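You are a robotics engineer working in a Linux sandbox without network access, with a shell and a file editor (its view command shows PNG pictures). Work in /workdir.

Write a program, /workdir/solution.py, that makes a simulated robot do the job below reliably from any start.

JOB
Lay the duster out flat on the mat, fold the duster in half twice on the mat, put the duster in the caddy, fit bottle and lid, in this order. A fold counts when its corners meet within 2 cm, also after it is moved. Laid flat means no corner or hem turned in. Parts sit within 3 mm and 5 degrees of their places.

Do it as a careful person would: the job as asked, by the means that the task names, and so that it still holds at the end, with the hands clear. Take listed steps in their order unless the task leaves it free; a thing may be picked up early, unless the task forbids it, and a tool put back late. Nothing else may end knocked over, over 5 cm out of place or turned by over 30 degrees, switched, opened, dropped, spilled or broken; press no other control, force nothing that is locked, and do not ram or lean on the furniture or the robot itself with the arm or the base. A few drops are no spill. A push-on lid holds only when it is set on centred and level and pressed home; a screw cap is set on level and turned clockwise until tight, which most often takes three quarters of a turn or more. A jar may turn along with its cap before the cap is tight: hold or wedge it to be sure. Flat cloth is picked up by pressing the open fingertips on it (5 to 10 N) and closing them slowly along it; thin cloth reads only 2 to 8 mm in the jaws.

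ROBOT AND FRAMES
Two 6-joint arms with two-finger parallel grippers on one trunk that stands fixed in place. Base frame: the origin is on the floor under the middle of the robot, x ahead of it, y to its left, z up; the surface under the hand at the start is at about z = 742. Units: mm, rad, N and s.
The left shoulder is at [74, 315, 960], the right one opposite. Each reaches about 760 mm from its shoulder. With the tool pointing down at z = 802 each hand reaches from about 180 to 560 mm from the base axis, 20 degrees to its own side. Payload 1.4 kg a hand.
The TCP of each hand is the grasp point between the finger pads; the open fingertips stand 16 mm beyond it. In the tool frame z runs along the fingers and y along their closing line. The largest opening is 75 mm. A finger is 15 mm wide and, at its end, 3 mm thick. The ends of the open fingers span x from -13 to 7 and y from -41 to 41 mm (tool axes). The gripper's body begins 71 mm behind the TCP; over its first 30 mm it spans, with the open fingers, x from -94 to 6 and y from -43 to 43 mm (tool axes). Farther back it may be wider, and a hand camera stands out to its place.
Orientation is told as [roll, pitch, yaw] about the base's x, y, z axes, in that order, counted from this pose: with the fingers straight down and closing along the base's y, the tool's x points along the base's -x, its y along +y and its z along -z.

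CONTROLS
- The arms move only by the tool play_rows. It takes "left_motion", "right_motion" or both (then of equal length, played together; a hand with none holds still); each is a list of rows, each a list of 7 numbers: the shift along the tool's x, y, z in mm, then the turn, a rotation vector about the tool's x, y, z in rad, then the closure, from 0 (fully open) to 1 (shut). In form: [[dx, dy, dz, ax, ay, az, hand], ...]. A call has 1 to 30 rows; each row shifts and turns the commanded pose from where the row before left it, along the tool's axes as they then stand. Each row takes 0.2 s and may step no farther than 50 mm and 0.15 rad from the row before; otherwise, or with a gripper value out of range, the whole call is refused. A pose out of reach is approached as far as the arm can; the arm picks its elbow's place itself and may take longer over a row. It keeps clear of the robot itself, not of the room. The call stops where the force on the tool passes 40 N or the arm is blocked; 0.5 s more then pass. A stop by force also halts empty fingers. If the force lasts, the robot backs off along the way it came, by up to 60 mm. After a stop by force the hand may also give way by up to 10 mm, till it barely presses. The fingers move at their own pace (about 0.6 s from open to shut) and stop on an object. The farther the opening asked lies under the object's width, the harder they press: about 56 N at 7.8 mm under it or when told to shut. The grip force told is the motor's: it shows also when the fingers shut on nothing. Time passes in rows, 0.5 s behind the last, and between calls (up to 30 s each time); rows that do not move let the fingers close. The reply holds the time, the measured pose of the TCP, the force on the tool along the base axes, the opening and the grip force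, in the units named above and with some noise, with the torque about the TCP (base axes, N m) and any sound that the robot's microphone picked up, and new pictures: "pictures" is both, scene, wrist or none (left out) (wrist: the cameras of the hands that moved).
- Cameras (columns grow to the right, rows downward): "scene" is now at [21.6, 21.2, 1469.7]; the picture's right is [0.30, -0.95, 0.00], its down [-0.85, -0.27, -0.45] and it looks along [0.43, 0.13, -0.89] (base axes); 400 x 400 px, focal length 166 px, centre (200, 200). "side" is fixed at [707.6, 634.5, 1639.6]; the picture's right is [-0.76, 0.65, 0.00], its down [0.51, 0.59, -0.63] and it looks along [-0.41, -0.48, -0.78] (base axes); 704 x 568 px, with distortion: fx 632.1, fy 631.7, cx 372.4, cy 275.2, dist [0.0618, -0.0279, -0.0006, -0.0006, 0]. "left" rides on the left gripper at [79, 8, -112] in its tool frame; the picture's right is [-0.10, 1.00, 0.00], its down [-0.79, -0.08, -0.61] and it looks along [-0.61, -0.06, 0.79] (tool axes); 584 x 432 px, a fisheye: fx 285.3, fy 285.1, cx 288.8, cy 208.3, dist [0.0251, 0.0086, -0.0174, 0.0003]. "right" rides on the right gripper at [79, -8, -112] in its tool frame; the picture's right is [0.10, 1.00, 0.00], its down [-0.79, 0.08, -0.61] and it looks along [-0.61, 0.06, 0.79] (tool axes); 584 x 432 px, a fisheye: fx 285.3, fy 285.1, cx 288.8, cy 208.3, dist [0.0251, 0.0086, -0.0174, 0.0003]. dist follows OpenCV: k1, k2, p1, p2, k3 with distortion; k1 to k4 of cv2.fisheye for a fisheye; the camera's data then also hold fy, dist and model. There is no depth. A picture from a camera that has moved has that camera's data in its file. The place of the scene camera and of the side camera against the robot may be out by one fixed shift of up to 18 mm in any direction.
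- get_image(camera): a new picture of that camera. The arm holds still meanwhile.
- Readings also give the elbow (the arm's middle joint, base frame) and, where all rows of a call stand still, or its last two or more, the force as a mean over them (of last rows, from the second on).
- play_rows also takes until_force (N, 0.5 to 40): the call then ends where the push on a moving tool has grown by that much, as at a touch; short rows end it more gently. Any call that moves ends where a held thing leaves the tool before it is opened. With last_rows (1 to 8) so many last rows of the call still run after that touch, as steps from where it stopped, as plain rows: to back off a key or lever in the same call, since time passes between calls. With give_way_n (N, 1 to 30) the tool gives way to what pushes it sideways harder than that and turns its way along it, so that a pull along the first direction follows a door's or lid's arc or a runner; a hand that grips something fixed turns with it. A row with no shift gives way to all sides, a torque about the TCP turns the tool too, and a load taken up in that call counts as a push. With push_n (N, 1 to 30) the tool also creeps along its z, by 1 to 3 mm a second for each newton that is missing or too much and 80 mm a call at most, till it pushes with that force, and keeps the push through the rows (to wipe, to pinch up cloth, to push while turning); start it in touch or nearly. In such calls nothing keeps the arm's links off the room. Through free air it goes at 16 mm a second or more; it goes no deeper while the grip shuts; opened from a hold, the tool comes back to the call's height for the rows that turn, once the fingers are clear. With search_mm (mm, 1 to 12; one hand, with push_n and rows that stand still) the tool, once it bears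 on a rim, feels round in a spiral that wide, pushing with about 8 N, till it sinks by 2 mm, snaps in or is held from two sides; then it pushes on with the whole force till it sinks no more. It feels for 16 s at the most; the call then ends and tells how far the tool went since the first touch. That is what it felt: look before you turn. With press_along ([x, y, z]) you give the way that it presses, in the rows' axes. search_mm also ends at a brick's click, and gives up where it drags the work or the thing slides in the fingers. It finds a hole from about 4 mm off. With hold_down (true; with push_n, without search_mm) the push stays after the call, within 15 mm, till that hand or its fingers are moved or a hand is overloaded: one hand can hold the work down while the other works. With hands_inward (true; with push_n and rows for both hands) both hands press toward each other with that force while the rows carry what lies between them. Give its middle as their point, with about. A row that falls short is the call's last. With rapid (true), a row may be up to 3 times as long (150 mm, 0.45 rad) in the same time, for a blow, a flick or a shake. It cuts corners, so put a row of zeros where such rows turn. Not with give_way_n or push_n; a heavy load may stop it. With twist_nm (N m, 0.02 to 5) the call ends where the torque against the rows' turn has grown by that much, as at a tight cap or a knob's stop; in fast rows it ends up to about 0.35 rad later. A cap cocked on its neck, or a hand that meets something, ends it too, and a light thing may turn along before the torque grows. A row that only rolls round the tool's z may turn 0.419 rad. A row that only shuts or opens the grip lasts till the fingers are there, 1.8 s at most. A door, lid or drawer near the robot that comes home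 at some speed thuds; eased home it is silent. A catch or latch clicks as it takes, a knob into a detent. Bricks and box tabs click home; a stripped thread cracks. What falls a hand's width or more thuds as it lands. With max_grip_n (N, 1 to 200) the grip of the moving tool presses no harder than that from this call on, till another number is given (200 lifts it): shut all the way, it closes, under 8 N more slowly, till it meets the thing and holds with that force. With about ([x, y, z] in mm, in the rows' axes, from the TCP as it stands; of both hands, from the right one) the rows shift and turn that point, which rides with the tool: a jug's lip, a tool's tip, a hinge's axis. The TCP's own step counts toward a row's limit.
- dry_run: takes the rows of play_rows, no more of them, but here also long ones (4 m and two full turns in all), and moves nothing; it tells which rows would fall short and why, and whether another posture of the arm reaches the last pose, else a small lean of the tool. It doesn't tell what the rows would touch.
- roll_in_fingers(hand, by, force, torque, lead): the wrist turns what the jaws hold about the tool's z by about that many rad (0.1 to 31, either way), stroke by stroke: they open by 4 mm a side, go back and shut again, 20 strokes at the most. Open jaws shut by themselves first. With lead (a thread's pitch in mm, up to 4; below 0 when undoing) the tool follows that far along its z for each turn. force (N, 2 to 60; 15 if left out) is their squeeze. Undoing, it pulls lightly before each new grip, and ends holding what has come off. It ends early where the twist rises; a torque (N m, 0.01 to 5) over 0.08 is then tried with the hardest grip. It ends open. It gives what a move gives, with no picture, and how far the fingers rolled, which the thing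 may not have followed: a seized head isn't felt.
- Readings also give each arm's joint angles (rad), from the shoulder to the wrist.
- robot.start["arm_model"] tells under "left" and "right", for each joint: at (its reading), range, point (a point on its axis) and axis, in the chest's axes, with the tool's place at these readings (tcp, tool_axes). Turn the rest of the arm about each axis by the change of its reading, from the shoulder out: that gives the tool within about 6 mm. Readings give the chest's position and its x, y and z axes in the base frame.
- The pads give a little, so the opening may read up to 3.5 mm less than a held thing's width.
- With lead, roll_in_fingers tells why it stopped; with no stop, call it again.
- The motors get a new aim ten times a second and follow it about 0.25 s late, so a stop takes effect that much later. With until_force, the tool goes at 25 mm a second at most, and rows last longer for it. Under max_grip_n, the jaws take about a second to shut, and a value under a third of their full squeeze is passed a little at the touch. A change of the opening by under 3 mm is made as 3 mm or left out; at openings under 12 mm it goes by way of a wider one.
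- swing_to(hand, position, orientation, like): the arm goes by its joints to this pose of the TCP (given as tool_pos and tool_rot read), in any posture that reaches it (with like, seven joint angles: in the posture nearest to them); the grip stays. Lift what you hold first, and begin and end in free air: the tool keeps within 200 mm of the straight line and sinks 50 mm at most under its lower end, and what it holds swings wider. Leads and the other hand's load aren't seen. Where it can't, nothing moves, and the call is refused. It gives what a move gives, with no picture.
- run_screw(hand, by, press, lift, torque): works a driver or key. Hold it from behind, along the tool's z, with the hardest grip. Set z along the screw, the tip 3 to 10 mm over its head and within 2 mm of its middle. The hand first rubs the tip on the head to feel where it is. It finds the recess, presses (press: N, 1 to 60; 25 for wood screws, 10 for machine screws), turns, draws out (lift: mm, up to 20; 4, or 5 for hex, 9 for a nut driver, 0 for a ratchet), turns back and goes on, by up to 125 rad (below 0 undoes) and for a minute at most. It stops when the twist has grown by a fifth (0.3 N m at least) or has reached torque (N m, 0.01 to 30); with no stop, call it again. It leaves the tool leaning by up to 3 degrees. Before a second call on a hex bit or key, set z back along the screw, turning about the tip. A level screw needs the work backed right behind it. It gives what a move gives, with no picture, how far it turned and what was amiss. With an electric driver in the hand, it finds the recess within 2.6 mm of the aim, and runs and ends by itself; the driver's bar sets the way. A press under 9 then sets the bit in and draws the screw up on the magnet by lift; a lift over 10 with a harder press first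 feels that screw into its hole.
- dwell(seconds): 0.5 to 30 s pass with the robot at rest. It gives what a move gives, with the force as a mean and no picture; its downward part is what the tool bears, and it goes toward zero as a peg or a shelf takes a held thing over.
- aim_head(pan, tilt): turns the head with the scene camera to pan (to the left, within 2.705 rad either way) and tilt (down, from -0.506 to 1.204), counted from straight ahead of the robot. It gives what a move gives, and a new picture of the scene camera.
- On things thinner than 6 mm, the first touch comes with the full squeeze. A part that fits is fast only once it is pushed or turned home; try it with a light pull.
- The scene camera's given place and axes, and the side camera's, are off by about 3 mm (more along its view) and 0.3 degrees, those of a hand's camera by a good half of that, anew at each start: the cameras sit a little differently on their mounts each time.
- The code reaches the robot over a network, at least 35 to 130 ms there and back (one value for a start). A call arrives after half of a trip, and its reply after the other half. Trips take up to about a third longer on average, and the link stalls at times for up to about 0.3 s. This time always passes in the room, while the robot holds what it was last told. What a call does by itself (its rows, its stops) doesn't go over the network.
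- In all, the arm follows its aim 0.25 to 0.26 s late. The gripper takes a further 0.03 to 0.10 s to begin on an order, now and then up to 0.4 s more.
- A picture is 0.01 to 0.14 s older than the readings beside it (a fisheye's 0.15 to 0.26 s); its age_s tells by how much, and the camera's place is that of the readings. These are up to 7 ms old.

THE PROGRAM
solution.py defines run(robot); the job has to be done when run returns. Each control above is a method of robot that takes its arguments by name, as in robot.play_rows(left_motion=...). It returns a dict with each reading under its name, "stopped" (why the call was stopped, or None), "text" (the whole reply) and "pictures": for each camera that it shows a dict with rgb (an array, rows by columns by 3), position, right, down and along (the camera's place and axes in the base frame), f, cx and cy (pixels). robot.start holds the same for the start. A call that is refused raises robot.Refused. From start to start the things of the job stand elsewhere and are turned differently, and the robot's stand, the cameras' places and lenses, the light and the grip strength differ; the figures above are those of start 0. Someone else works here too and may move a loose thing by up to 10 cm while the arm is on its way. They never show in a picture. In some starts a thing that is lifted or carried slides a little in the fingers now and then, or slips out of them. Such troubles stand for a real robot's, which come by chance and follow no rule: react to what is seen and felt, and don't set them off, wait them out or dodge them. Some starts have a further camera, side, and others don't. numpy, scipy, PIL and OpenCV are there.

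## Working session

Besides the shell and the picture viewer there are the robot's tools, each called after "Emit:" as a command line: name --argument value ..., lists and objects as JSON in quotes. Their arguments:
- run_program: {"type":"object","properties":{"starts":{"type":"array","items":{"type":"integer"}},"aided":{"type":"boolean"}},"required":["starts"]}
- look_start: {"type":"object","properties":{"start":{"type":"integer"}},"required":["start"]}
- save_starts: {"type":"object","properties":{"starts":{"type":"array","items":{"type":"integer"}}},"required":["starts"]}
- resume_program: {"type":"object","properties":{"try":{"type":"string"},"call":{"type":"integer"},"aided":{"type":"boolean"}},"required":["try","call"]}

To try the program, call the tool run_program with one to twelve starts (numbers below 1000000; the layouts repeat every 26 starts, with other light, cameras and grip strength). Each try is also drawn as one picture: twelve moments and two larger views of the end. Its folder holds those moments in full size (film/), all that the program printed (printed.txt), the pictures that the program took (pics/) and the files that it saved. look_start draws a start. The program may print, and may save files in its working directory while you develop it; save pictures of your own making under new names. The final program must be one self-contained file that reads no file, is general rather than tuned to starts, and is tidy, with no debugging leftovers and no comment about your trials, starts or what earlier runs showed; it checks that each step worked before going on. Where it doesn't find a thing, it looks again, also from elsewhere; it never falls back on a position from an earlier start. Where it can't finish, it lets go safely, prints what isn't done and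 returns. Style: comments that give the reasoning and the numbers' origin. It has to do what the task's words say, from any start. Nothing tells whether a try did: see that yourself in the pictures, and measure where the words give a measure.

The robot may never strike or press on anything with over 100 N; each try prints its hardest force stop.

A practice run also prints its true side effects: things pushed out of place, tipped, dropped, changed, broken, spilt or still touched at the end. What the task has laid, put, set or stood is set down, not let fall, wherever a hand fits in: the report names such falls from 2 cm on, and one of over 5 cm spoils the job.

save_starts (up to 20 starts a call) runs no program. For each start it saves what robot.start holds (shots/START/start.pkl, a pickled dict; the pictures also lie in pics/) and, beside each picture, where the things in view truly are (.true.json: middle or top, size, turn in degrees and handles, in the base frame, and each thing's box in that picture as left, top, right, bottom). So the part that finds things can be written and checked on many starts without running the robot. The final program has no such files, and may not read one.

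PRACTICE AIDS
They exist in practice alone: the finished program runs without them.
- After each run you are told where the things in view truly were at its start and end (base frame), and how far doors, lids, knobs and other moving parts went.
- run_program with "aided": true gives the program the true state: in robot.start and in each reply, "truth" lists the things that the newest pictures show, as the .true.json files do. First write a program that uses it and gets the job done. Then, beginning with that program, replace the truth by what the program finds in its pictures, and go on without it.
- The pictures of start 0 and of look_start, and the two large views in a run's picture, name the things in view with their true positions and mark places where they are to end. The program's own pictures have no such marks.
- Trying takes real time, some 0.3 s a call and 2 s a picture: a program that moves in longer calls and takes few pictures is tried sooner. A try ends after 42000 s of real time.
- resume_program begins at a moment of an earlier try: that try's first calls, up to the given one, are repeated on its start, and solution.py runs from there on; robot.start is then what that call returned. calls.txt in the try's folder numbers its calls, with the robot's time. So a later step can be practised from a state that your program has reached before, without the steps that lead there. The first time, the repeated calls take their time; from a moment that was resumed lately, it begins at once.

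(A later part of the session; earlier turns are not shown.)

```bash
cd /workdir && cat src/p01_geometry.py src/p03_arm.py
```

```text
import re
from itertools import product

import cv2
import numpy as np
from scipy import ndimage
from scipy.optimize import least_squares
from scipy.spatial.transform import Rotation

# ----------------------------------------------------------------------------
# Geometry and kinematics (mm, rad)
# ----------------------------------------------------------------------------

MAT_Z = 742.0       # top of the mat, from the task
TABLE_Z = 740.0     # the mat is 2 mm thick
MAT_HALF = 210.0    # the mat is 420 mm square
TIP = 16.0          # the fingertips stand this far beyond the TCP
OPENING = 75.0
UP = np.array([0.0, 0.0, 1.0])
FINGERS_DOWN = np.diag([-1.0, 1.0, -1.0])   # tool axes at roll = pitch = yaw = 0
SIDE = {"left": 1, "right": -1}
OTHER = {"left": "right", "right": "left"}

# Joint ranges of robot.start["arm_model"] (its third joint is locked and left
# out), less a margin for the friction lead that is added to every command.
JOINT_MIN = np.array([-2.50, -1.45, 0.60, -1.49, 0.10, -2.00])   # the elbow is straight at 0.24
JOINT_MAX = np.array([2.50, 2.00, 2.95, 1.49, 3.04, 2.00])


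class Failed(Exception):
    """A step cannot be finished; the text says why."""


class Knocked(Failed):
    """The robot stopped a move because the arm met something or lost its load."""


def turn(vector):
    return cv2.Rodrigues(np.array(vector, float))[0]


def turn_vector(matrix):
    return Rotation.from_matrix(matrix).as_rotvec()


def norm(v):
    return float(np.linalg.norm(v))


def unit(v):
    return np.asarray(v, float) / max(norm(v), 1e-9)


def heading(v):
    return float(np.arctan2(v[1], v[0]))


def along(angle):
    return np.array([np.cos(angle), np.sin(angle)])


def left_of(v):
    return np.array([-v[1], v[0]])


def wrap(angle, period=2 * np.pi):
    return (angle + period / 2) % period - period / 2


def at(xy, z):
    return np.array([xy[0], xy[1], z], float)


def ramp(value, bad, good):
    """0 at `bad` and beyond, 1 at `good` and beyond."""
    return np.clip((value - bad) / (good - bad), 0, 1)


def cross2(a, b):
    return a[..., 0] * b[..., 1] - a[..., 1] * b[..., 0]


def arm_base(hand):
    """Where the first joint's upright axis passes the shoulder's height."""
    return np.array([60.0, 300.0 * SIDE[hand], 960.0])


def forward(hand, q):
    """TCP, tool axes, and a point and the axis of each joint.

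    The link lengths are the distances between the axes in arm_model."""
    s = SIDE[hand]
    links = [((0, 0, 0), (0, 0, -s), q[0]),
             ((20, 0, 0), (0, 1, 0), q[1]),
             ((0, 0, 264), (0, 1, 0), q[2] - np.pi / 2),
             ((245, 0, 60), (0, 1, 0), q[3]),
             ((74, 0, 0), (0, 0, s), q[4] - np.pi / 2),
             ((0, 0, 0), (-s, 0, 0), q[5])]
    p, rot, points, axes = arm_base(hand), np.eye(3), [], []
    for offset, axis, angle in links:
        p = p + rot @ offset
        points.append(p)
        axes.append(rot @ axis)
        rot = rot @ turn(np.multiply(axis, angle))
    tool = rot @ np.array([[0, 0, 1], [0, 1, 0], [-1, 0, 0]])
    return p + rot @ (166.3, 0, -44), tool, np.array(points), np.array(axes)


def inverse(hand, p, rot):
    """Joint angles (elbow up) and the reach in mm that is left to spare."""
    s = SIDE[hand]
    wrist = p - 44 * rot[:, 0] - 166.3 * rot[:, 2] - arm_base(hand)
    azimuth = heading(wrist)
    out = at(along(azimuth), 0)
    across = np.array([-out[1], out[0], 0.0])
    z = rot[:, 2]
    pitch = np.arctan2(-z[2], z @ out)
    r = np.hypot(*wrist[:2]) - 20 - 74 * np.cos(pitch)
    h = wrist[2] + 74 * np.sin(pitch)
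    upper, fore, span = 264.0, np.hypot(245, 60), np.hypot(r, h)
    bend = np.arccos(np.clip((span**2 - upper**2 - fore**2) / (2 * upper * fore), -1, 1))
    shoulder = np.arctan2(r, h) - np.arctan2(fore * np.sin(bend), upper + fore * np.cos(bend))
    elbow = bend + np.arctan2(60, 245)
    x0 = -np.sin(pitch) * out - np.cos(pitch) * UP
    y0 = np.array([z[1] * x0[2] - z[2] * x0[1], z[2] * x0[0] - z[0] * x0[2], z[0] * x0[1] - z[1] * x0[0]])
    roll = np.arctan2(rot[:, 0] @ y0, rot[:, 0] @ x0)
    q = [-s * azimuth, shoulder, elbow, pitch - shoulder - elbow + np.pi / 2,
         np.pi / 2 + s * np.arcsin(np.clip(z @ across, -1, 1)), -s * roll]
    return np.array(q), upper + fore - span


def reaches(hand, p, rot, spare=14.0, margin=0.07):
    """The margins cover the few mm and degrees by which the true arm differs."""
    q, left = inverse(hand, p, rot)
    return left >= spare and np.all(q >= JOINT_MIN + margin) and np.all(q <= JOINT_MAX - margin)


# Balls that cover a hand, as x, y, z in the tool's axes and radius: from the task's
# figures for the fingers, body and camera, and the pictures for the rest.
HAND_BALLS = np.array([(-8, 0, -22, 24), (-24, 0, -55, 38), (-44, 0, -88, 52), (-44, 52, -80, 26),
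                       (-44, -52, -80, 26), (-44, 0, -135, 40), (35, 0, -118, 22), (84, 0, -116, 24)], float)
FINGER_BALLS = np.array([(-3, 30, 0, 22), (-3, -30, 0, 22), (-25, 44, -45, 26), (-25, -44, -45, 26)], float)   # open


def balls(hand, q):
    """Balls that cover the hand, wrist and arm at these joint angles: x, y, z, radius."""
    p, rot, points, axes = forward(hand, q)
    shoulder, elbow, wrist, last = points[1:5]
    arm = [last, last + 62 * SIDE[hand] * axes[4]] + [*np.linspace(wrist, elbow, 5), (shoulder + elbow) / 2, shoulder]
    radii = [44, 44, 52, 62, 64, 64, 62, 44, 44]    # the forearm is cranked, so it needs larger ones
    return np.vstack([np.c_[p + HAND_BALLS[:, :3] @ rot.T, HAND_BALLS[:, 3]], np.c_[arm, radii]])


def gap(a, b):
    """The least distance between two sets of balls."""
    return float((np.linalg.norm(a[:, None, :3] - b[:, :3], axis=2) - a[:, None, 3] - b[:, 3]).min())


def body_gap(hand, q):
    """How clear an arm keeps of its own shoulder and of the beam that carries it.

    The robot cuts a move short of these; the sizes are fitted to where dry_run says so."""
    p, rot = forward(hand, q)[:2]
    shape = np.vstack([np.c_[p + FINGER_BALLS[:, :3] @ rot.T, FINGER_BALLS[:, 3]], balls(hand, q)])
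    beam = np.hypot(np.maximum(shape[:, 0] - 175, 0), np.maximum(shape[:, 2] - 870, 0)) - shape[:, 3]
    return min(beam[:-1].min(), gap(shape[:12], shape[-2:]) - 22)


def bearing(hand, p):
    return heading(np.asarray(p)[:2] - arm_base(hand)[:2])


def facing(yaw, pitch=0.0, roll=0.0):
    """Fingers down, closing across the heading `yaw`, then swung forward by `pitch` and to the left by `roll`.

    The hand's camera is at the back and looks along that heading."""
    return turn(yaw * UP) @ turn([0, -pitch, 0]) @ turn([roll, 0, 0]) @ FINGERS_DOWN


class Stance:
    """Where the middle of the fingertips is (x = -3, z = 16 in the tool) and how the hand faces."""

    def __init__(self, tips, yaw, pitch=0.0, roll=0.0):
        self.tips, self.yaw, self.pitch, self.roll = np.array(tips, float), float(yaw), float(pitch), float(roll)

    def moved(self, shift):
        return Stance(self.tips + shift, self.yaw, self.pitch, self.roll)

    def raised_to(self, z):
        return self.moved((z - self.tips[2]) * UP)

    def swung(self, way):
        """The fingers swung further toward this level direction, by its length in rad."""
        ahead = along(self.yaw)
        return Stance(self.tips, self.yaw, self.pitch + way @ ahead, self.roll + way @ left_of(ahead))

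    def pointing(self):
        return facing(self.yaw, self.pitch, self.roll)[:, 2]

    def leant(self, hand, lean):
        rot = turn(at(lean * along(bearing(hand, self.tips) - np.pi / 2), 0)) @ facing(self.yaw, self.pitch, self.roll)
        return self.tips - rot @ (-3, 0, TIP), rot

    def lean(self, hand):
        """How far the hand must swing away from its shoulder to get there; None if it cannot."""
        for high in np.arange(0, 1.75, 0.1):
            if reaches(hand, *self.leant(hand, high)):
                low = max(high - 0.1, 0)
                for _ in range(5 if high else 0):
                    middle = (low + high) / 2
                    low, high = (low, middle) if reaches(hand, *self.leant(hand, middle)) else (middle, high)
                return high
        return None

    def eased(self, hand):
        """With the yaw turned back where the last joint would pass its end stop."""
        stance = self.moved(0)
        for _ in range(4):
            last = inverse(hand, *stance.leant(hand, 0))[0][5]
            if abs(last) <= 1.905:
                break
            stance.yaw -= SIDE[hand] * (last - np.clip(last, -1.9, 1.9))
        return stance

    def pose(self, hand):
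        """The tool's pose; for a place that is too far, or too near the robot, at the nearest one that will do."""
        stance = self
        for _ in range(20):
            stance = stance.eased(hand)
            lean = stance.lean(hand)
            if lean is None:
                shift = 15 * unit(at(arm_base(hand) + (250, 0, 0) - stance.tips, 0))
            else:
                pose = stance.leant(hand, lean)
                lacking = -body_gap(hand, inverse(hand, *pose)[0]) if stance.tips[0] < 380 else 0
                if lacking <= 0:
                    return pose
                shift = (lacking + 1, 0, 0)
            stance = stance.moved(shift)
        raise Failed("the %s hand cannot get there" % hand)


def backed(pose, distance):
    return pose[0] - distance * pose[1][:, 2], pose[1]


def stance_of(p, rot):
    yaw, back, roll = Rotation.from_matrix(rot @ FINGERS_DOWN).as_euler("ZYX")
    return Stance(p + rot @ (-3, 0, TIP), yaw, -back, roll)


def poses_of(stances):
    return {hand: stance.pose(hand) for hand, stance in stances.items()}


def angles_of(poses):
    return {hand: inverse(hand, *pose)[0] for hand, pose in poses.items()}


def wrist_yaw(hand, tips, yaw, most=1.8):
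    """The yaw nearest to `yaw` that the last joint allows at this place."""
    home = bearing(hand, tips)
    return home + float(np.clip(wrap(yaw - home), -most, most))


# ----------------------------------------------------------------------------
# The arms: self-calibration on the mat, and moves that allow for friction
# ----------------------------------------------------------------------------

class Calibration:
    """Kalman filter for how an arm truly stands, given its readings.

    The readings are off by up to 6 degrees. Every hand picture that shows the
    mat's edges tells the camera's true pose, and so trains this model. All
    places in the program are thereby counted from the mat.

    Unknowns, as (mean, spread), from fits of this model to the arms:"""

    PRIOR = np.array(
        [(0, .015), (0, .02), (0, .02), (0, .05), (0, .05), (0, .06)]              # joint offsets, rad
        + [(.42, .15), (.08, .05), (.05, .05), (.07, .1), (.15, .1), (.12, .1)]    # twist per rad of lag
        + [(0, 1e-6), (.0008, .0005), (0, .0015), (.007, .004), (.008, .01), (.004, .01)]  # sag per N m
        + [(0, 1.5), (0, 1.5), (0, 4), (0, .003), (0, .003), (0, .003)]            # tool shift and turn
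        + [(6, 14), (0, 14), (0, 5), (0, .008), (-.015, .008)])                    # base shift and lean
    UNMODELLED = np.diag(np.square([0.8, 0.8, 0.6, 0.002, 0.002, 0.002]))          # what such fits leave

    def __init__(self, hand):
        self.hand = hand
        self.mean = self.PRIOR[:, 0].copy()
        self.cov = np.diag(self.PRIOR[:, 1] ** 2)

    def pose(self, q, lag):
        """The true TCP and tool axes, and how they change with the unknowns."""
        p, rot, points, axes = forward(self.hand, q)
        # Rough masses (kg) of the links and the hand; only the trend with posture matters.
        masses = [(1, points[1:3].mean(0), 1.2), (2, points[2:4].mean(0), 1.0),
                  (4, points[4], 0.85), (5, p - rot @ (30, 0, 95), 0.8)]
        load = 9.81e-3 * sum(m * (np.arange(6) <= link) * cross2(c - points, axes) for link, c, m in masses)
        m = self.mean
        p, rot, points, axes = forward(self.hand, q + m[:6] + m[6:12] * lag + m[12:18] * load)
        joints = np.vstack([np.cross(axes, p - points).T, axes.T])
        arm, lean = p + rot @ m[18:21] - points[0], turn([m[27], m[28], 0])
        base = np.vstack([np.c_[np.eye(3), np.cross(np.eye(3)[:2], arm).T], np.c_[np.zeros((3, 3)), np.eye(3)[:, :2]]])
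        slope = np.hstack([joints, joints * lag, joints * load, np.kron(np.eye(2), rot), base])
        return points[0] + m[24:27] + lean @ arm, lean @ rot @ turn(m[21:24]), slope

    def joints_for(self, p, rot):
        """The readings at which the tool truly has this pose."""
        aim_p, aim_rot = p, rot
        for _ in range(3):
            q = np.clip(inverse(self.hand, aim_p, aim_rot)[0], JOINT_MIN, JOINT_MAX)
            true_p, true_rot, _ = self.pose(q, np.zeros(6))
            read_p, read_rot = forward(self.hand, q)[:2]
            aim_p, aim_rot = p + read_p - true_p, rot @ true_rot.T @ read_rot
        return np.clip(inverse(self.hand, aim_p, aim_rot)[0], JOINT_MIN, JOINT_MAX)

    def correct(self, view, read, q, lag, mat):
        """Gives the view its true place, and the tool's as view.tool; learns from the mat's edges, if given."""
        p, rot, slope = self.pose(q, lag)
        offset, mount = read[1].T @ (view.p - read[0]), read[1].T @ view.rot
        rays = []
        if mat is not None:
            rays = view.rays(mat_border(view))
            rays = rays[np.abs(mat.outside(border_misfit(mat, MAT_Z, rays, p + rot @ offset, rot @ mount)[1])) < 90]
        spread = slope @ self.cov @ slope.T + self.UNMODELLED
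        whiten = np.linalg.cholesky(np.linalg.inv(spread)).T
        x, view.support = np.zeros(6), 0

        def misfit(x):
            tool = turn(x[3:]) @ rot
            return view.focal[0] * border_misfit(mat, MAT_Z, rays, p + x[:3] + tool @ offset, tool @ mount)[0]

        def slope_at(x):
            steps = np.diag([0.1] * 3 + [0.0003] * 3)
            return np.array([(misfit(x + s) - misfit(x - s)) / (2 * s.sum()) for s in steps]).T

        if len(rays) >= 30:
            # Neighbouring border points err together, so each counts as if good to 1 px only.
            first = np.clip(view.focal[0] * np.sqrt(np.trace(spread[3:, 3:])) + 2, 3, 25)
            for width in np.repeat(np.geomspace(first, 0.7, 5), 3):
                r, grad = misfit(x), slope_at(x)
                # What hides the mat gives false edges inside it, never outside.
                weight = 1 / (1 + (r / width / np.where(r > 0, 1 + width / 8, 1)) ** 2) ** 2 / max(width / 2, 1) ** 2
                info = grad.T @ (weight[:, None] * grad)
                pull = grad.T @ (weight * (grad @ x - r))
                x = np.linalg.solve(info + whiten.T @ whiten, pull)
            r = misfit(x)
            support = int(np.sum(np.abs(r) < 0.8))
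            if support >= max(25, 0.4 * len(r)) and np.mean(r > 2.5) < 0.08 and norm(whiten @ x) < 7:
                view.support = support
                gain = self.cov @ slope.T @ whiten.T @ whiten
                self.mean += gain @ x
< truncated lines 353-454 >
... yield {hand: Stance(x[:3], x[3] + bearing(hand, x), *x[4:]) for hand, x in between.items()}
        starts = goals


class Rig:
    """Both arms and the cameras. Poses given to it are true ones: (TCP, tool axes)."""

    def __init__(self, robot):
        self.robot = robot
        self.arms = {hand: Arm(hand, robot.start) for hand in SIDE}
        self.mat = self.caddy = None
        self.floor = None   # the part of the mat that is clear of other things
        self.room = {}      # boxes to keep out of, by name, as (footprint, top)

    def take(self, reply):
        for arm in self.arms.values():
            arm.take(reply)
        return reply

    def angles(self, hand):
        return inverse(hand, *self.arms[hand].goal)[0]

    def room_gap(self, hand, q):
        """How clear one arm is of the table, the boxes and the robot's body."""
        shape = balls(hand, q)
        gaps = [body_gap(hand, q), (shape[1:, 2] - shape[1:, 3]).min() - MAT_Z]
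        for square, top in self.room.values():
            gaps.append((np.hypot(square.distance(shape), np.maximum(shape[:, 2] - top, 0)) - shape[:, 3]).min())
        return min(gaps)

    def arms_gap(self, angles):
        """How clear the arms are of each other with these hands at these joint angles, and the other as it stands.

        The robot refuses a row by its own readings, so those must be clear too; 12 mm are for the commands' lead."""
        angles = {hand: angles[hand] if hand in angles else self.angles(hand) for hand in SIDE}
        least = gap(*(balls(hand, q) for hand, q in angles.items()))
        if least < 60:
            errors = {hand: arm.calibration.mean for hand, arm in self.arms.items()}
            least = min(least + 6, gap(*(balls(hand, q - errors[hand][:6]) - np.r_[errors[hand][24:27], 0]
                                         for hand, q in angles.items())))
        return least - 12

    def clearance(self, angles):
        return min(self.arms_gap(angles), *(self.room_gap(hand, q) for hand, q in angles.items()))

    def stance_gap(self, *steps):
        """The least clearance in mm over these {hand: stance}."""
        return min(self.clearance(angles_of(poses_of(stances))) for stances in steps)

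    def kept_apart(self, stances):
        """Where the arms would meet, both hands lean away from each other until they don't."""
        best = -np.inf, stances
        if len(stances) == 2:
            inward = unit(unit((stances["right"].tips - stances["left"].tips)[:2]) + (0, -1))
            for lean in np.arange(0, 0.9, 0.04):
                leant = {hand: stance.swung(SIDE[hand] * lean * inward) for hand, stance in stances.items()}
                best = max(best, (self.arms_gap(angles_of(poses_of(leant))), leant), key=lambda b: b[0])
                if best[0] >= 0:
                    break
        return best[1]

    def play(self, commands, still=0, **options):
        """Plays joint commands, given for each hand as a list of (angles, closure)."""
        steps = {hand: [] for hand in commands}
        last = {hand: inverse(hand, *self.arms[hand].sent)[0] for hand in commands}
        for step in zip(*commands.values()):
            parts = 1 if options.get("rapid") else max(rows_needed(hand, last[hand], q) for hand, (q, _) in zip(commands, step))
            for hand, (q, closure) in zip(commands, step):
                steps[hand] += [(between, closure) for between in np.linspace(last[hand], q, parts + 1)[1:]]
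                last[hand], self.arms[hand].closure = q, closure
        for hand in commands:
            steps[hand] += [(last[hand], self.arms[hand].closure)] * still
        count = max(map(len, steps.values()))
        for first in range(0, count, 30):
            rows = {hand + "_motion": [self.arms[hand].row_to(*step) for step in steps[hand][first:first + 30]]
                    for hand in commands}
            reply = self.take(self.robot.play_rows(**rows, **options))
            # A row that falls short ends the call as well, but is told under a name of its own.
            stopped = reply["stopped"] or next((name for name in reply if "out of reach" in name), None)
            if not stopped:
                continue
            say('SHORT', [reply[n] for n in reply if 'out of reach' in n], 'gap', self.arms_gap({h: a.q + a.calibration.mean[:6] for h, a in self.arms.items()}), [np.round(a.q, 3).tolist() for a in self.arms.values()]) #DEV
            for arm in self.arms.values():     # after a stop the robot commands the pose that it measures
                arm.sent, arm.in_step = arm.read if arm.hand in commands else arm.sent, False
            if "left the tool" not in stopped or any(self.arms[hand].grip is None for hand in commands):
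                for hand in commands:
                    self.arms[hand].anchor()
                raise Knocked(stopped)
            # Cloth that shifts between closing jaws stops a call too, so go on; the caller checks its grip.
            row = re.search(r"row (\d+)", stopped)
            done = min(first + (int(row.group(1)) if row else 30), count - 1)
            return self.play({hand: steps[hand][done:] for hand in commands}, **options)

    def fall_into_step(self, hand):
        """Rows only shift the commanded pose. After a call was cut short, this tells the robot the pose itself."""
        arm = self.arms[hand]
        angles = Rotation.from_matrix(arm.sent[1] @ FINGERS_DOWN).as_euler("xyz")
        try:
            before = arm.read[0] #DEV
            self.take(self.robot.swing_to(hand=hand, position=arm.sent[0].tolist(), orientation=angles.tolist(), like=arm.joints))
            say('INSTEP', hand, arm.read[0] - before) #DEV
            arm.in_step = True
        except self.robot.Refused as refusal:
            print("swing_to:", refusal)

    def follow(self, path, still=0, **options):
        """Goes by the joints through a list of {hand: pose}, a row or more to each."""
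        commands = {}
        for hand, goal in path[-1].items():
            arm = self.arms[hand]
            commands[hand] = [(arm.command(arm.calibration.joints_for(*poses[hand])), arm.closure) for poses in path]
            arm.goal = goal
        self.play(commands, still, **options)

    def parted(self, poses):
        """Poses a little way off, to which these hands get with the arms drawing apart from the start."""
        start = angles_of(poses)

        def moved(hand, outward, up):
            q = inverse(hand, poses[hand][0] + up * UP, poses[hand][1])[0]
            return q - (outward, 0, 0, 0, 0, 0)

        def merit(end):
            steps = [{hand: start[hand] + share * (q - start[hand]) for hand, q in end.items()} for share in (0.1, 0.4, 1)]
            room = min(0, *(self.room_gap(hand, q) for step in steps for hand, q in step.items()))
            return np.dot([self.arms_gap(step) for step in steps], (6, 1, 0.3)) + 8 * room

        ways = [[moved(hand, outward, up) for outward in (0, 0.2) for up in (0, 40) if up or not outward or p[2] > 790]
                for hand, (p, _) in poses.items()]
        best = max((dict(zip(poses, ends)) for ends in product(*ways)), key=merit)
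        return {hand: forward(hand, q)[:2] for hand, q in best.items()}

    def swing(self, goals, still=0):
        """By the joints to these poses or stances, round about if the straight way is not clear."""
        poses = {hand: goal.pose(hand) if isinstance(goal, Stance) else goal for hand, goal in goals.items()}
        now, first = {hand: self.arms[hand].goal for hand in goals}, []

        def aside(where):
            return {hand: stance_of(*pose).moved((0, 55 * SIDE[hand], 45)).pose(hand) for hand, pose in where.items()}

        def least_gap(route):
            stops = [np.array([*angles_of(stop).values()]) for stop in [now] + route + [poses]]
            return min(self.clearance(dict(zip(poses, q))) for a, b in zip(stops, stops[1:]) for q in np.linspace(a, b, 12))

        if self.arms_gap({}) < -5:  # from so near, the robot lets the arms only part
            now = self.parted(now)
            first = [now]
        rest = {hand: rest_stance(hand).pose(hand) for hand in goals}
        risen, above = ({hand: raised(hand, *where[hand]) for hand in goals} for where in (now, poses))
        routes = [[], [above], [risen], [risen, above], [aside(poses)], [aside(now)], [aside(now), aside(poses)],
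                  [risen, aside(above), aside(poses)], [aside(now), aside(risen), aside(above), aside(poses)]]
        routes += [[risen, {**risen, hand: above[hand]}, above] for hand in goals]
        routes += [[aside(risen), rest, {**rest, hand: aside(above)[hand]}, aside(above)] for hand in goals]
        enough = min(5, *(self.clearance(angles_of(end)) - 3 for end in (now, poses)))
        route = next((route for route in routes if least_gap(route) >= enough), None)
        if route is None:
            route = max(routes, key=least_gap)
            say('tight swing', least_gap(route), enough) #DEV
            if least_gap(route) < min(enough - 5, -18):   # more than the balls and boxes have to spare
                raise Failed("no clear way for the arm")
        for hand, goal in goals.items():
            self.arms[hand].stance = goal if isinstance(goal, Stance) else stance_of(*goal)
        self.follow(first + route + [poses], still)
        for hand in goals:
            if not self.arms[hand].in_step:
                self.fall_into_step(hand)
                self.follow([{hand: poses[hand]}], still)

    def line(self, *legs, still=0, **options):
        """Straight from stance to stance; each leg is ({hand: stance}, mm to a row)."""
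        steps = [self.kept_apart(stances) for stances in straight({hand: arm.stance for hand, arm in self.arms.items()}, legs)]
        for hand, stance in steps[-1].items():
            self.arms[hand].stance = stance
        self.follow([poses_of(stances) for stances in steps], still, **options)

    def shifted(self, hands, shift):
        return {hand: self.arms[hand].stance.moved(shift) for hand in hands}

    def press(self, hands, force, still=1):
        """Leans the fingertips on what is under them."""
        self.play({hand: [(self.arms[hand].pushing(self.arms[hand].goal, -share * force * UP), self.arms[hand].closure)
                          for share in (0.5, 1)] for hand in hands}, still)

    def rub(self, shifts, widths, force, rows, still=1):
        """Slides the hands by these shifts with a downward force, while the jaws go to these openings."""
        commands = {}
        for hand, shift in shifts.items():
            arm = self.arms[hand]
            closures = np.linspace(arm.closure, 1 - widths[hand] / OPENING, rows + 1)[1:]
            # Small steps under 12 mm would go by way of a wider opening, so that part is one step.
            closures[:-1] = np.minimum(closures[:-1], 0.8)
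            start, step, commands[hand] = arm.stance, arm.grip.step * (closures[-1] > 0.9), []
            for row, closure in enumerate(closures, 1):
                arm.stance = start.moved(shift * row / rows)
                if step:
                    arm.stance.roll = np.arcsin(step / max(OPENING * (1 - closure), 10 + 1.5 * abs(step)))
                # A row that only works the jaws may last 1.8 s; with a hair of roll it lasts 0.2 s.
                hair = (0, 0, 0, 0, 0, 0.002 * ((rows - row) % 2))
                commands[hand].append((arm.pushing(arm.stance.pose(hand), -force * UP) + hair, float(closure)))
        self.play(commands, still)

    def slide(self, legs, force):
        """Drags the fingertips over the mat with a downward force; each leg is a shift for each hand.

        The soft wrists would trail by 2 cm, so the commands also allow for friction of 0.6 times that force."""
        commands = {hand: [] for hand in legs[0]}
        for shifts in legs:
            rows = int(np.ceil(max(map(norm, shifts.values())) / 7))
            for hand, shift in shifts.items():
                arm = self.arms[hand]
                for _ in range(rows):
                    arm.stance = arm.stance.moved(at(shift / rows, 0))
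                    commands[hand].append((arm.pushing(arm.stance.pose(hand), force * at(0.6 * unit(shift), -1)), arm.closure))
        self.play(commands, still=1)

    def settle(self, hands, within=2.0, tries=3):
        """Takes out what friction has left between each hand and its goal."""
        for _ in range(tries):
            commands = {}
            for hand in hands:
                arm = self.arms[hand]
                p, rot = arm.pose()
                if norm(p - arm.goal[0]) + 100 * norm(turn_vector(rot @ arm.goal[1].T)) <= within + 0.5:
                    continue
                error = arm.calibration.joints_for(*arm.goal) - arm.calibration.joints_for(p, rot)
                lead, way = inverse(hand, *arm.sent)[0] - arm.q, np.sign(error)
                # A joint that is pushed the right way already needs the rest of the way on top;
                # one that must turn back needs its friction the other way as well.
                moving = np.abs(error) > np.array([1, 1, 1, 2, 2, 4]) * 0.001
                arm.lead = np.where(moving, way * np.maximum(way * lead, 0.85 * Arm.FRICTION), lead)
                arm.aim = arm.q + error * moving
                commands[hand] = [(arm.aim + arm.lead, arm.closure)]
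            if not commands:
                return
            self.play(commands, still=1)

    def grip(self, widths, still=0, **options):
        """Moves the jaws to these openings; the row lasts until they are there."""
        self.play({hand: [(inverse(hand, *self.arms[hand].sent)[0], 1 - width / OPENING)]
                   for hand, width in widths.items()}, still, **options)

    def look(self, hand, learn=True):
        """A picture from a hand at rest, with its true place. learn=False leaves the calibration alone."""
        arm = self.arms[hand]
        for _ in range(4):
            view = View(self.robot.get_image(camera=hand)["pictures"][hand])
            # A picture is older than its given place, so it is of use only if the arm had come to rest.
            if norm(view.p - arm.read[0] - arm.read[1] @ hand_camera(hand)[0]) < 2.5:
                break
            say('stale', norm(view.p - arm.read[0] - arm.read[1] @ hand_camera(hand)[0])) #DEV
            self.take(self.robot.dwell(seconds=0.5))
        arm.calibration.correct(view, arm.read, arm.q, arm.lag(), self.mat if learn else None)
        rows, cols = view.rgb.shape[:2]
        covered = behind_gripper(np.stack(np.meshgrid(np.arange(cols), np.arange(rows)), -1), arm.width).astype(np.uint8)
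        for *centre, radius in balls(OTHER[hand], self.angles(OTHER[hand])):
            size = view.focal[0] * (radius + 15) / max(norm(centre - view.p), 100)
            cv2.circle(covered, tuple(int(x) for x in view.project(centre)[0]), int(size), 1, -1)
        view.covered = covered > 0
        return view
```

```bash
cd /workdir && cat src/p07_pinching.py src/p09_folding.py src/p11_main.py
```

```text
# ----------------------------------------------------------------------------
# Pinching the duster
# ----------------------------------------------------------------------------

PRESS = 6.0         # N; the task says 5 to 10
HELD = 0.9          # empty jaws read 0, one doubled layer about 1.6 mm
# Ways to pinch a corner, closing along one of its hems: how far the jaws' middle is along
# that hem and in from it, and their opening. The next is tried when one gets no hold.
PINCHES = [(25, 15, 42), (30, 17, 46), (39, 16, 44)]
PITCHES = sorted(np.arange(-0.5, 0.81, 0.1), key=abs)


def survey(rig, hands, square, distance=420):
    """Looks at the duster where it should be, and again from elsewhere if part of it is hidden; None if it is not on the mat."""
    duster, views = None, []
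    for _ in range(3):
        views += look_at(rig, hands, spread_over(square, MAT_Z), distance, unlike=views)
        try:
            duster = Duster(views[-len(hands):], rig.mat.centre)
        except Failed:
            square, distance = rig.mat, 480
            continue
        if duster.unseen < 15 or len(hands) == 1:
            break
        square = Square(duster.centre, 0, np.abs(duster.border - duster.centre).max())
    return duster


def stances_at(rig, hand, tips, yaws, pitches=PITCHES):
    """Ways to set both fingertips down at this place at about one of these yaws, as (cost, stance), the best first.

    Far places need the hand swung forward, which works only when it faces away from its shoulder."""
    found, home = [], bearing(hand, tips)
    wanted = wrap(np.array(yaws) - home)
    for yaw in {*np.clip(wanted[:, None] + (0, 0.2, -0.2, 0.45, -0.45, 0.8, -0.8), -1.8, 1.8).ravel()}:
        for pitch in pitches:
            # A swung hand stands on one edge of its fingers, which should be the one at this place.
            edge = at(5 * np.clip(pitch / 0.15, -1, 1) * along(home + yaw), 6 * abs(np.sin(pitch)))
            stance = Stance(tips + edge, home + yaw, pitch)
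            pose = stance.leant(hand, 0)
            if (reaches(hand, *pose, spare=20) and reaches(hand, *stance.moved(25 * UP).leant(hand, 0))
                    and rig.room_gap(hand, inverse(hand, *pose)[0]) > 0):
                found.append((2.5 * np.abs(yaw - wanted).min() + 0.8 * abs(pitch), stance))
                break
    return sorted(found, key=lambda f: f[0])


class Grip:
    """A hand's way of pinching the duster by a spot of its outline.

    The hand shifts by `draw` while the jaws shut, so that the finger on the
    side of the duster's body stays put and only the other one gathers cloth."""

    def __init__(self, spot, stance, bite, draw, cost, layers=0):
        self.spot, self.bite, self.cost = spot, bite, cost
        self.draw = float(draw @ left_of(along(stance.yaw)))
        # With one finger on the mat and one on so many layers, the hand is rolled to touch with both.
        self.step = 2.0 * layers * np.sign(self.draw)
        self.stance = Stance(stance.tips + layers * UP, stance.yaw, stance.pitch, np.arcsin(self.step / bite))

    def shift(self, stance):
        return at(self.draw * left_of(along(stance.yaw)), 0)

    def shut(self):
        return self.stance.moved(self.shift(self.stance))

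    def over(self, height):
        """A swung hand comes down along its fingers."""
        return self.stance.moved(at(-max(self.stance.pitch, 0) * max(height - 12, 0) * along(self.stance.yaw), height))

    def approach(self):
        return self.over(75).moved(at(-12 * along(self.stance.yaw), 0))

    def overhang(self, way):
        """How far the spot lies beyond the shut jaws in this direction, as the cloth lay."""
        return float((self.spot.tip - self.shut().tips)[:2] @ way)


def grips_at(rig, hand, spot, offset, closing, bite, drawn=False, cost=0.0, layers=0):
    """Grips at an offset from the spot that close along a direction, the best first."""
    tips = at(spot.tip[:2] + offset, MAT_Z)
    if any(box.distance(tips) < bite / 2 + 8 for box, _ in rig.room.values()):
        return []
    return [Grip(spot, stance, bite, drawn * bite / 2 * closing, cost + more, layers)
            for more, stance in stances_at(rig, hand, tips, heading(closing) + np.array([-0.5, 0.5]) * np.pi)]


def spot_grips(rig, hand, spot, style=0, toward=None):
    """Grips for a corner or a point of a hem, the best first; `toward` is the way to the other hand.

    The weave bends easily only along the hems, so the jaws close along one: if they can,
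    across the way to the other hand, as the ridge in them would else run on as a long pleat."""
    reach, inset, bite = PINCHES[style]
    if not isinstance(spot, Corner):
        return grips_at(rig, hand, spot, -inset * spot.out, left_of(spot.out), bite)
    if spot.angle < 1.1:    # several layers rolled to a point
        return grips_at(rig, hand, spot, -32 * spot.out, left_of(spot.out), 45)
    grips = []
    for way, run, side in zip(spot.ways, spot.runs, (1, -1)):
        offset = (reach + inset * max(1 / np.tan(spot.angle), 0)) * way + side * inset * left_of(way)
        cost = 0.6 * ramp(run, 70, 30) + (0 if toward is None else 2.5 * abs(way @ unit(toward)))
        grips += grips_at(rig, hand, spot, offset, way, bite, drawn=True, cost=cost)
    return sorted(grips, key=lambda grip: grip.cost)


def grips_gap(rig, grips):
    """The least clearance on the way down to these grips and while they shut."""
    return rig.stance_gap(*({hand: stage(grip) for hand, grip in grips.items()}
                            for stage in (Grip.approach, lambda grip: grip.stance, Grip.shut)))


def holding(rig):
    return [hand for hand, arm in rig.arms.items() if arm.grip and arm.closure == 1 and HELD < arm.width < 24]


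def find_again(view, spot):
    """How far from where it was seen before a close look shows the spot; None if the duster is not there."""
    sighting, shifts = Sighting(view, spot.tip, 90), []
    if isinstance(spot, Corner):
        for other in sighting.corners:
            point, miss = meeting((spot.eye, other.eye), (spot.tip, other.tip))
            level = view.on_plane(view.project(other.tip), spot.tip[2])[0]
            # Two looks from much the same side don't tell the height.
            crossed = norm(np.cross(unit(point - spot.eye), unit(point - other.eye))) > 0.35
            tip = point if crossed and miss < 5 and MAT_Z - 4 < point[2] < MAT_Z + 40 else level
            if other.out @ spot.out > 0.6 and norm(tip[:2] - spot.tip[:2]) < 24:
                shifts.append(at(tip - spot.tip, 0))
    elif not spot.raised:
        steps = np.arange(-20.0, 21.0)
        cells = sighting.cell(spot.tip[:2] + np.outer(steps, spot.out))
        cloth = sighting.cloth[cells]
        edges = np.flatnonzero(cloth[:-1] & ~cloth[1:] & ~sighting.blind[cells][1:])
        shifts = [at(steps[edge] * spot.out, 0) for edge in edges]
    if shifts:
        return min(shifts, key=norm)
    inner, outer = (sighting.cell(spot.tip[:2] + np.outer(reach, spot.out)) for reach in ((-14, -32), (22, 45)))
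    return np.zeros(3) if (sighting.cloth | sighting.hidden)[inner].any() and not sighting.cloth[outer].all() else None


def pinch(rig, grips, force=PRESS, lift=30):
    """Pinches up the duster with {hand: grip}, and tells which hands got hold of it.

    Someone may have moved it while the arm was on its way, so each hand looks again from close by."""
    for hand, grip in grips.items():
        rig.arms[hand].closure, rig.arms[hand].grip = 1 - grip.bite / OPENING, grip
    rig.swing({hand: grip.approach() for hand, grip in grips.items()}, still=3)
    shifts = {hand: find_again(rig.look(hand), grip.spot) if grip.spot else np.zeros(3) for hand, grip in grips.items()}
    if any(shift is None for shift in shifts.values()):
        raise Failed("the duster is no longer where it was")

    def over(height):
        return {hand: grip.over(height).moved(shifts[hand]) for hand, grip in grips.items()}

    rig.line((over(40), 25), (over(12), 14), still=1)
    rig.settle(grips, tries=1)
    rig.line((over(2), 10))
    rig.press(grips, force)
    dev_pinch(rig, grips, shifts) #DEV
    rig.rub({hand: grip.shift(grip.stance) for hand, grip in grips.items()}, dict.fromkeys(grips, 0.0), force, 6, still=2)
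    rig.line((rig.shifted(grips, 10 * UP), 8), (rig.shifted(grips, lift * UP), 15))
    say('lifted', [rig.arms[h].width for h in grips]) #DEV
    missed = [hand for hand in grips if hand not in holding(rig)]
    if missed:  # a mere wisp of cloth must not be dragged off
        rig.grip(dict.fromkeys(missed, 30))
    return [hand for hand in grips if hand not in missed]


def take_hold(rig, grips):
    """Pinches; a hand that misses tries the other ways of pinching its spot."""
    pinch(rig, grips)
    for hand, grip in grips.items():
        for style in range(1, len(PINCHES)):
            if hand in holding(rig):
                break
            # Like the first in yaw, as the way on was planned with that.
            choices = [g for g in spot_grips(rig, hand, grip.spot, style) if grips_gap(rig, {hand: g}) > 0]
            if choices:
                pinch(rig, {hand: min(choices, key=lambda g: g.cost + abs(wrap(g.stance.yaw - grip.stance.yaw)))})
    return holding(rig)


def let_go(rig, hands, wider=22):
    """Opens on the mat as the pinch closed, and further, which smooths its ridge out again; then rises."""
    arms = {hand: rig.arms[hand] for hand in hands}
    widths = {hand: min(arm.grip.bite + wider, OPENING) for hand, arm in arms.items()}
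    rig.press(hands, 2.5)
    rig.rub({hand: -arm.grip.shift(arm.stance) * widths[hand] / arm.grip.bite for hand, arm in arms.items()}, widths, 2.5, 7)
    rise(rig, hands)


def rise(rig, hands):
    for hand in hands:
        rig.arms[hand].grip = None
    rig.line((rig.shifted(hands, 20 * UP), 10), (rig.shifted(hands, 100 * UP), 40))


class TwoHands:
    """Both hands on the duster, to be moved and turned as one."""

    def __init__(self, stances):
        self.stances = stances
        left, right = stances["left"].tips, stances["right"].tips
        self.width, self.middle, self.line = norm(left - right), (left + right)[:2] / 2, heading(left - right)

    def yaw(self, hand, place, twist):
        """The hand's yaw, counted from its bearing, when it has turned along with the duster."""
        stance = self.stances[hand]
        home = bearing(hand, stance.tips)
        return wrap(stance.yaw - home) + twist + home - bearing(hand, place)

    def over(self, middle, height, twist, width):
        places = {hand: middle + side * along(self.line + twist) * width / 2 for hand, side in SIDE.items()}
        return {hand: Stance(at(place, MAT_Z + height), bearing(hand, place) + np.clip(self.yaw(hand, place, twist), -1.8, 1.8))
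                for hand, place in places.items()}


def set_down(rig):
    """Lowers whatever the hands still hold of the duster, well inside the mat's edges, and lets go."""
    hands = holding(rig)
    if hands:
        middle = np.mean([rig.arms[hand].stance.tips for hand in hands], axis=0)
        shift = at(rig.floor.nearest(middle, 130) - middle[:2], 0)
        # From over the caddy it must first clear the rim, hanging at full length.
        up = max(1020 - middle[2], 0) * UP if rig.floor.outside(middle) > 20 else 0 * UP
        rig.line((rig.shifted(hands, up), 30), (rig.shifted(hands, up + shift), 30),
                 ({hand: s.raised_to(MAT_Z + 8) for hand, s in rig.shifted(hands, shift).items()}, 20))
        let_go(rig, hands, 0)


def retreat(rig):
    """After a knock or a failed step: lets go, and gets both hands up and away."""
    for attempt in range(4):
        try:
            if attempt < 2:
                set_down(rig)
            rig.grip(dict.fromkeys(SIDE, 55), still=2, max_grip_n=200)
            for arm in rig.arms.values():
                arm.grip = None
            low = [hand for hand, arm in rig.arms.items() if arm.stance.tips[2] < 850]
            if low and (attempt % 2 or rig.arms_gap({}) > -5):
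                rig.follow([{hand: backed(rig.arms[hand].goal, distance) for hand in low} for distance in (25, 70)])
            park(rig, SIDE)
            return
        except Failed as failure:
            print("while backing off:", failure)
            say('FAILED retreat', failure) #DEV


# ----------------------------------------------------------------------------
# Folding the duster and putting it away
#
# A fold is draped: the duster is pinched on its middle line and lifted, so
# that its halves hang against each other, and is then laid down trailing.
# ----------------------------------------------------------------------------

FOLD_BITE = 44.0
NEAR_PITCH = 0.6    # hands that face each other like this come within 80 mm
HANG = DUSTER / 2 - FOLD_BITE / 2       # what hangs below the jaws


class Drape(TwoHands):
    """The way in which both hands lift the duster by a fold and lay it down around `centre`.

    It is drawn toward the heading `slant` if `side` is 1, and the other way if it is -1."""

    def __init__(self, rig, stances, centre, slant, side):
        super().__init__(stances)
        self.rig, self.centre, self.slant, self.side = rig, centre, slant, side
        self.twist, self.way, across = wrap(slant + np.pi / 2 - self.line), side * along(slant), along(slant + np.pi / 2)
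        self.end = centre + (HANG - DUSTER / 4) * self.way
        # The run is as long as the room allows; what it has beyond HANG drags the hems straight.
        for self.run in range(240, 150, -10):
            self.start = self.end - self.run * self.way
            hems = self.start + np.outer((1, -1), across) * (self.width / 2 + 20)
            if rig.floor.outside(hems).max() < 20 and hems[:, 0].min() > 235:
                break

    def held(self, middle, height, share=1.0, swing=0.0):
        return {hand: Stance(s.tips, s.yaw, self.stances[hand].pitch, self.stances[hand].roll).swung(-swing * self.way).eased(hand)
                for hand, s in self.over(middle, height, share * self.twist, self.width + 2).items()}

    def lifting(self):
        return [(self.held(self.middle, height, 0), 16) for height in (90, HANG + 40)]

    def laying(self):
        return [(self.held(self.middle + share * (self.start - self.middle), HANG + 30, share), 24) for share in (0.33, 0.67, 1)] + \
            [(self.held(self.start + 70 * self.way, HANG - 20), 20), (self.held(self.end - 35 * self.way, 26, 1, 0.3), 20),
             (self.held(self.end, 13, 1, 0.3), 12)]

    def cost(self):
        """Of turning the hands against the cloth, leaning them, coming near things, and a short run."""
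        cost = (240 - self.run) / 100
        for stances in (self.held(self.start, HANG + 30), self.held(self.end + 30 * self.way, 13)):
            leans = [stance.lean(hand) for hand, stance in stances.items()]
            if None in leans or min(body_gap(hand, inverse(hand, *s.leant(hand, lean))[0])
                                    for (hand, s), lean in zip(stances.items(), leans)) < 0:
                return np.inf
            cost += sum(leans) + max(-self.rig.stance_gap(stances), 0) / 10
            cost += sum(abs(wrap(s.yaw - self.stances[hand].yaw - self.twist)) for hand, s in stances.items())
        return cost

    def perform(self):
        rig = self.rig
        say('drape', self.centre, 'twist', self.twist, 'way', self.way * 100, 'run', self.run, 'width', self.width, 'cost', float(self.cost())) #DEV
        rig.line(*self.lifting(), still=2)
        dev_look(rig, [], 'draped') #DEV
        if len(holding(rig)) < 2:
            raise Failed("the duster slipped out of the jaws")
        rig.line(*self.laying(), still=1)
        rig.settle(SIDE, tries=1)
        dev_look(rig, SIDE, 'laid') #DEV
        # The ridge that was in the jaws still stands; the rear finger tips it over forward.
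        rig.grip(dict.fromkeys(SIDE, 26), still=1)
        rig.line((rig.shifted(SIDE, at(42 * self.way, 0)), 10), (rig.shifted(SIDE, at(46 * self.way, 90)), 30))
        for arm in rig.arms.values():
            arm.grip = None


def folded(duster, way, folds):
    """The rectangle of a duster with so many neat folds, its first axis toward the last one; else None.

    The layers can't be told apart from above, but where two corners miss each other, the outline
    is longer by half as much, or no rectangle."""
    box = duster.rectangle(way)
    stray = box.outside(duster.border)
    excess = 2 * box.half - ((143, 293), (143, 143))[folds - 1]
    dev_fold(DEV['rig'], duster, box, stray) #DEV
    if not duster.unseen and excess.min() > -12 and excess.max() < DEV['excess'] and np.abs(stray).max() < DEV['stray']:
        return box
    return None


def facing_grip(rig, hand, spot, inset, bite):
    """A grip across an edge of the strip, from outside and with the hand leaning outward; None if out of reach."""
    found = stances_at(rig, hand, at(spot.tip[:2] - inset * spot.out, MAT_Z), [heading(-spot.out)], [NEAR_PITCH])
    return Grip(spot, found[0][1], bite, np.zeros(2), found[0][0]) if found and found[0][0] < 1.2 else None


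def strip_edges(strip):
    """For each hand the middle of the strip's long edge on its side, and which hand has the closed one."""
    closed = "left" if strip.axes[0][1] > 0 else "right"
    return {hand: Spot(strip.place((side * strip.half[0], 0)), side * strip.axes[0], raised=True)
            for hand, side in ((closed, 1), (OTHER[closed], -1))}, closed


def second_drape(rig, stances):
    """It ends with the fold toward the caddy."""
    slant = TwoHands(stances).line - np.pi / 2
    drapes = [Drape(rig, stances, rig.floor.nearest(wish, 125), slant, -np.sign(np.sin(slant)))
              for wish in product((370, 400, 430, 460), (-30, 10, 50))]
    return min(drapes, key=Drape.cost)


def strip_cost(rig, strip):
    """How hard the second fold is to get at, even if the strip comes to lie a little off."""
    grips = [facing_grip(rig, hand, spot, 15, FOLD_BITE) for shift in ((0, 0), (15, 15), (15, -15))
             for hand, spot in strip_edges(Square(strip.centre + shift, strip.yaw, strip.half))[0].items()]
    return sum(4 if grip is None else grip.cost - 0.8 * NEAR_PITCH for grip in grips)


def plan_first_fold(rig, box):
    """Grips on the middles of the side hems, and the drape from there.

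    The strip is laid down aslant: only so can both hands get at its middle line for the second fold."""
    choices, best = {}, (np.inf, None, None)
    for hand, side in SIDE.items():
        spot = Spot(box.place((0, side * box.half[1])), side * box.axes[1])
        grips = grips_at(rig, hand, spot, -15 * spot.out, box.axes[0], FOLD_BITE)
        choices[hand] = [next(g for g in grips if np.sign(g.stance.yaw) == way) for way in {np.sign(g.stance.yaw) for g in grips}]
    for slant in (-0.85, -1.0, -1.15, 0.85, 1.0, 1.15):
        extent = DUSTER / 2 * np.abs([np.sin(slant), np.cos(slant)]) + DUSTER / 4 * np.abs([np.cos(slant), np.sin(slant)])
        for wish in ((390, 0), (390, rig.floor.centre[1]), (430, 0)):
            centre = rig.floor.nearest(wish, extent + 12)
            later = strip_cost(rig, Square(centre, rig.floor.yaw + slant, (DUSTER / 4, DUSTER / 2))) + 0.3 * (slant > 0)
            for left, right, side in product(choices["left"], choices["right"], (-1, 1)):
                cost = later + left.cost + right.cost + 0.1 * side
                if cost < best[0]:
                    drape = Drape(rig, {"left": left.stance, "right": right.stance}, centre, rig.floor.yaw + slant, side)
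                    best = min(best, (cost + drape.cost(), {"left": left, "right": right}, drape), key=lambda b: b[0])
    if best[1] is None:
        raise Failed("the duster's hems are out of reach")
    return best[1:]


def fold_once(rig, duster):
    """Both hands fold the flat duster by the middles of its side hems."""
    grips, plan = plan_first_fold(rig, duster.rectangle(rig.floor.axes[0]))
    if len(pinch(rig, grips)) < 2:
        raise Failed("the hands got no hold on the duster's hems")
    return Drape(rig, {hand: arm.stance for hand, arm in rig.arms.items()}, plan.centre, plan.slant, plan.side)


def fold_again(rig, strip):
    """Folds the strip across its middle.

    A pinch takes only the top layer, except at the closed edge. So one hand lifts the strip
    there, which raises a ridge in both layers, and the other takes that near the open edge."""
    edges, first = strip_edges(strip)
    second = OTHER[first]
    grip = facing_grip(rig, first, edges[first], 8, FOLD_BITE)
    if grip is None:
        raise Failed("the folded duster is out of reach")
    park(rig, [second])
    if not pinch(rig, {first: grip}, lift=12):
        raise Failed("the hand got no hold on the folded duster")
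    base, out = rig.arms[first].stance.raised_to(MAT_Z + 3), edges[second].out
    for height, inset, force, bite in DEV['tents']:
        shortening = 139 - np.sqrt(139**2 - height**2)
        rig.line(({first: base.moved(at(0.6 * shortening * out, height))}, 12), still=1)
        dev_look(rig, [first], 'tent') #DEV
        spot = Spot(edges[second].tip[:2] - 0.4 * shortening * out, out, raised=True)
        grip = facing_grip(rig, second, spot, inset * (1 - shortening / 139), bite)
        if grip is None:
            raise Failed("the folded duster is out of reach")
        say('TENT', height, inset, force, bite, 'gap', grips_gap(rig, {second: grip})) #DEV
        if pinch(rig, {second: grip}, force, lift=25):
            dev_look(rig, [second], 'tent') #DEV
            if rig.arms[second].width > 2.8:
                return second_drape(rig, {hand: arm.stance for hand, arm in rig.arms.items()})
            rig.line((rig.shifted([second], -22 * UP), 12))
            let_go(rig, [second], 0)
    raise Failed("the hand got no hold on both layers")


def put_away(rig, packet):
    """Takes the folded duster by its last fold and trails it over the caddy's rim, which keeps its layers together."""
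    park(rig, ["left"])
    locate_caddy(rig)
    hand, caddy = "right", rig.caddy
    spot = Spot(packet.place((packet.half[0], 0)), packet.axes[0], raised=True)
    way = min([*caddy.axes, *-caddy.axes], key=lambda axis: axis[1])
    twist = wrap(heading(way) - heading(spot.out))
    choices = grips_at(rig, hand, spot, -10 * spot.out, left_of(spot.out), FOLD_BITE)
    if DEV['carry'] == 1: choices = grips_at(rig, hand, spot, -6 * spot.out, -spot.out, 40, drawn=True, layers=4) #DEV
    grip = min(choices, key=lambda g: g.cost + 2 * max(abs(wrap(g.stance.yaw + twist)) - 1.6, 0), default=None)
    if grip is None or not pinch(rig, {hand: grip}, lift=20):
        raise Failed("the hand got no hold on the folded duster")
    stance, high = rig.arms[hand].stance, 830
    dev_look(rig, [hand], 'tent') #DEV

    def over(past, z):
        place = caddy.centre + (past - RIM_HALF) * way
        return {hand: Stance(at(place, z), wrist_yaw(hand, place, stance.yaw + twist))}

    rig.line((over(-110, (785 + high) / 2), 16), (over(-45, high), 16), still=1)
    dev_look(rig, [], 'carried') #DEV
    if hand not in holding(rig):
        raise Failed("the duster slipped out of the jaws")
    rig.line((over(50, high), 16), still=1)
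    dev_look(rig, [], 'carried') #DEV
    rig.line((over(115, 800), 14), (over(150, 762), 10), still=1)
    dev_look(rig, [hand], 'inside') #DEV
    rig.grip({hand: 30}, still=2)
    rig.arms[hand].grip = None
    rig.line((over(150, 785), 8), (over(150, 870), 20))
    return way


def lies_in_caddy(rig, way):
    """Still folded, and wholly below and within the rim, so that the lid will fit."""
    view = look_at(rig, ["right"], spread_over(rig.caddy, 770), 330)[0]
    duster = Duster([view], rig.caddy.centre, 200)
    at_rim = view.on_plane(view.project(np.c_[duster.border, np.full(len(duster.border), CLOTH_Z)]), RIM_Z)
    say('in caddy', float(rig.caddy.outside(at_rim).max())) #DEV
    return folded(duster, way, 2) is not None and rig.caddy.outside(at_rim).max() < 2


def stow_duster(rig):
    """Opens, folds and stows the duster. Each step starts from a new look, and a fold that is not neat is undone."""
    opener, work = Opener(rig), work_square(rig)
    drape, folds, strayed = None, 0, False
    for _ in range(70):
        try:
            square = Square(drape.centre, 0, (175, 105)[folds - 1]) if folds else Square(work.centre, work.yaw, work.half + 30)
            duster = None if strayed else survey(rig, SIDE, square, 360 if folds else 420)
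            if duster is None or rig.mat.outside(duster.centre) > 0:
                folds, strayed = 0, False
                fetch(rig)
                continue
            box = folds and folded(duster, drape.way, folds)
            if not folds: dev_round(rig, duster) #DEV
            if not box:
                folds = 0
            if folds == 2:
                way = put_away(rig, box)
                if lies_in_caddy(rig, way):
                    return
                strayed = True
            elif folds == 1 or opener.is_done(duster):
                save_state(rig, '%d_%d' % (folds, DEV['calls'])) #DEV
                drape = fold_again(rig, box) if folds else fold_once(rig, duster)
                drape.perform()
                folds, opener = folds + 1, Opener(rig)
                opener.pinched = [arm.tips() for arm in rig.arms.values()]
            else:
                opener.step(duster)
        except Failed as failure:
            print("while handling the duster:", failure)
            say('FAILED', failure) #DEV
            retreat(rig)
    raise Failed("the duster is not folded and in the caddy")


def run(robot):
    rig = Rig(robot)
    calibrate(rig)
    take_stock(rig)
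    stow_duster(rig)
    for part in (Bottle, Lid):
        fit_part(rig, part)
    park(rig, SIDE)
```

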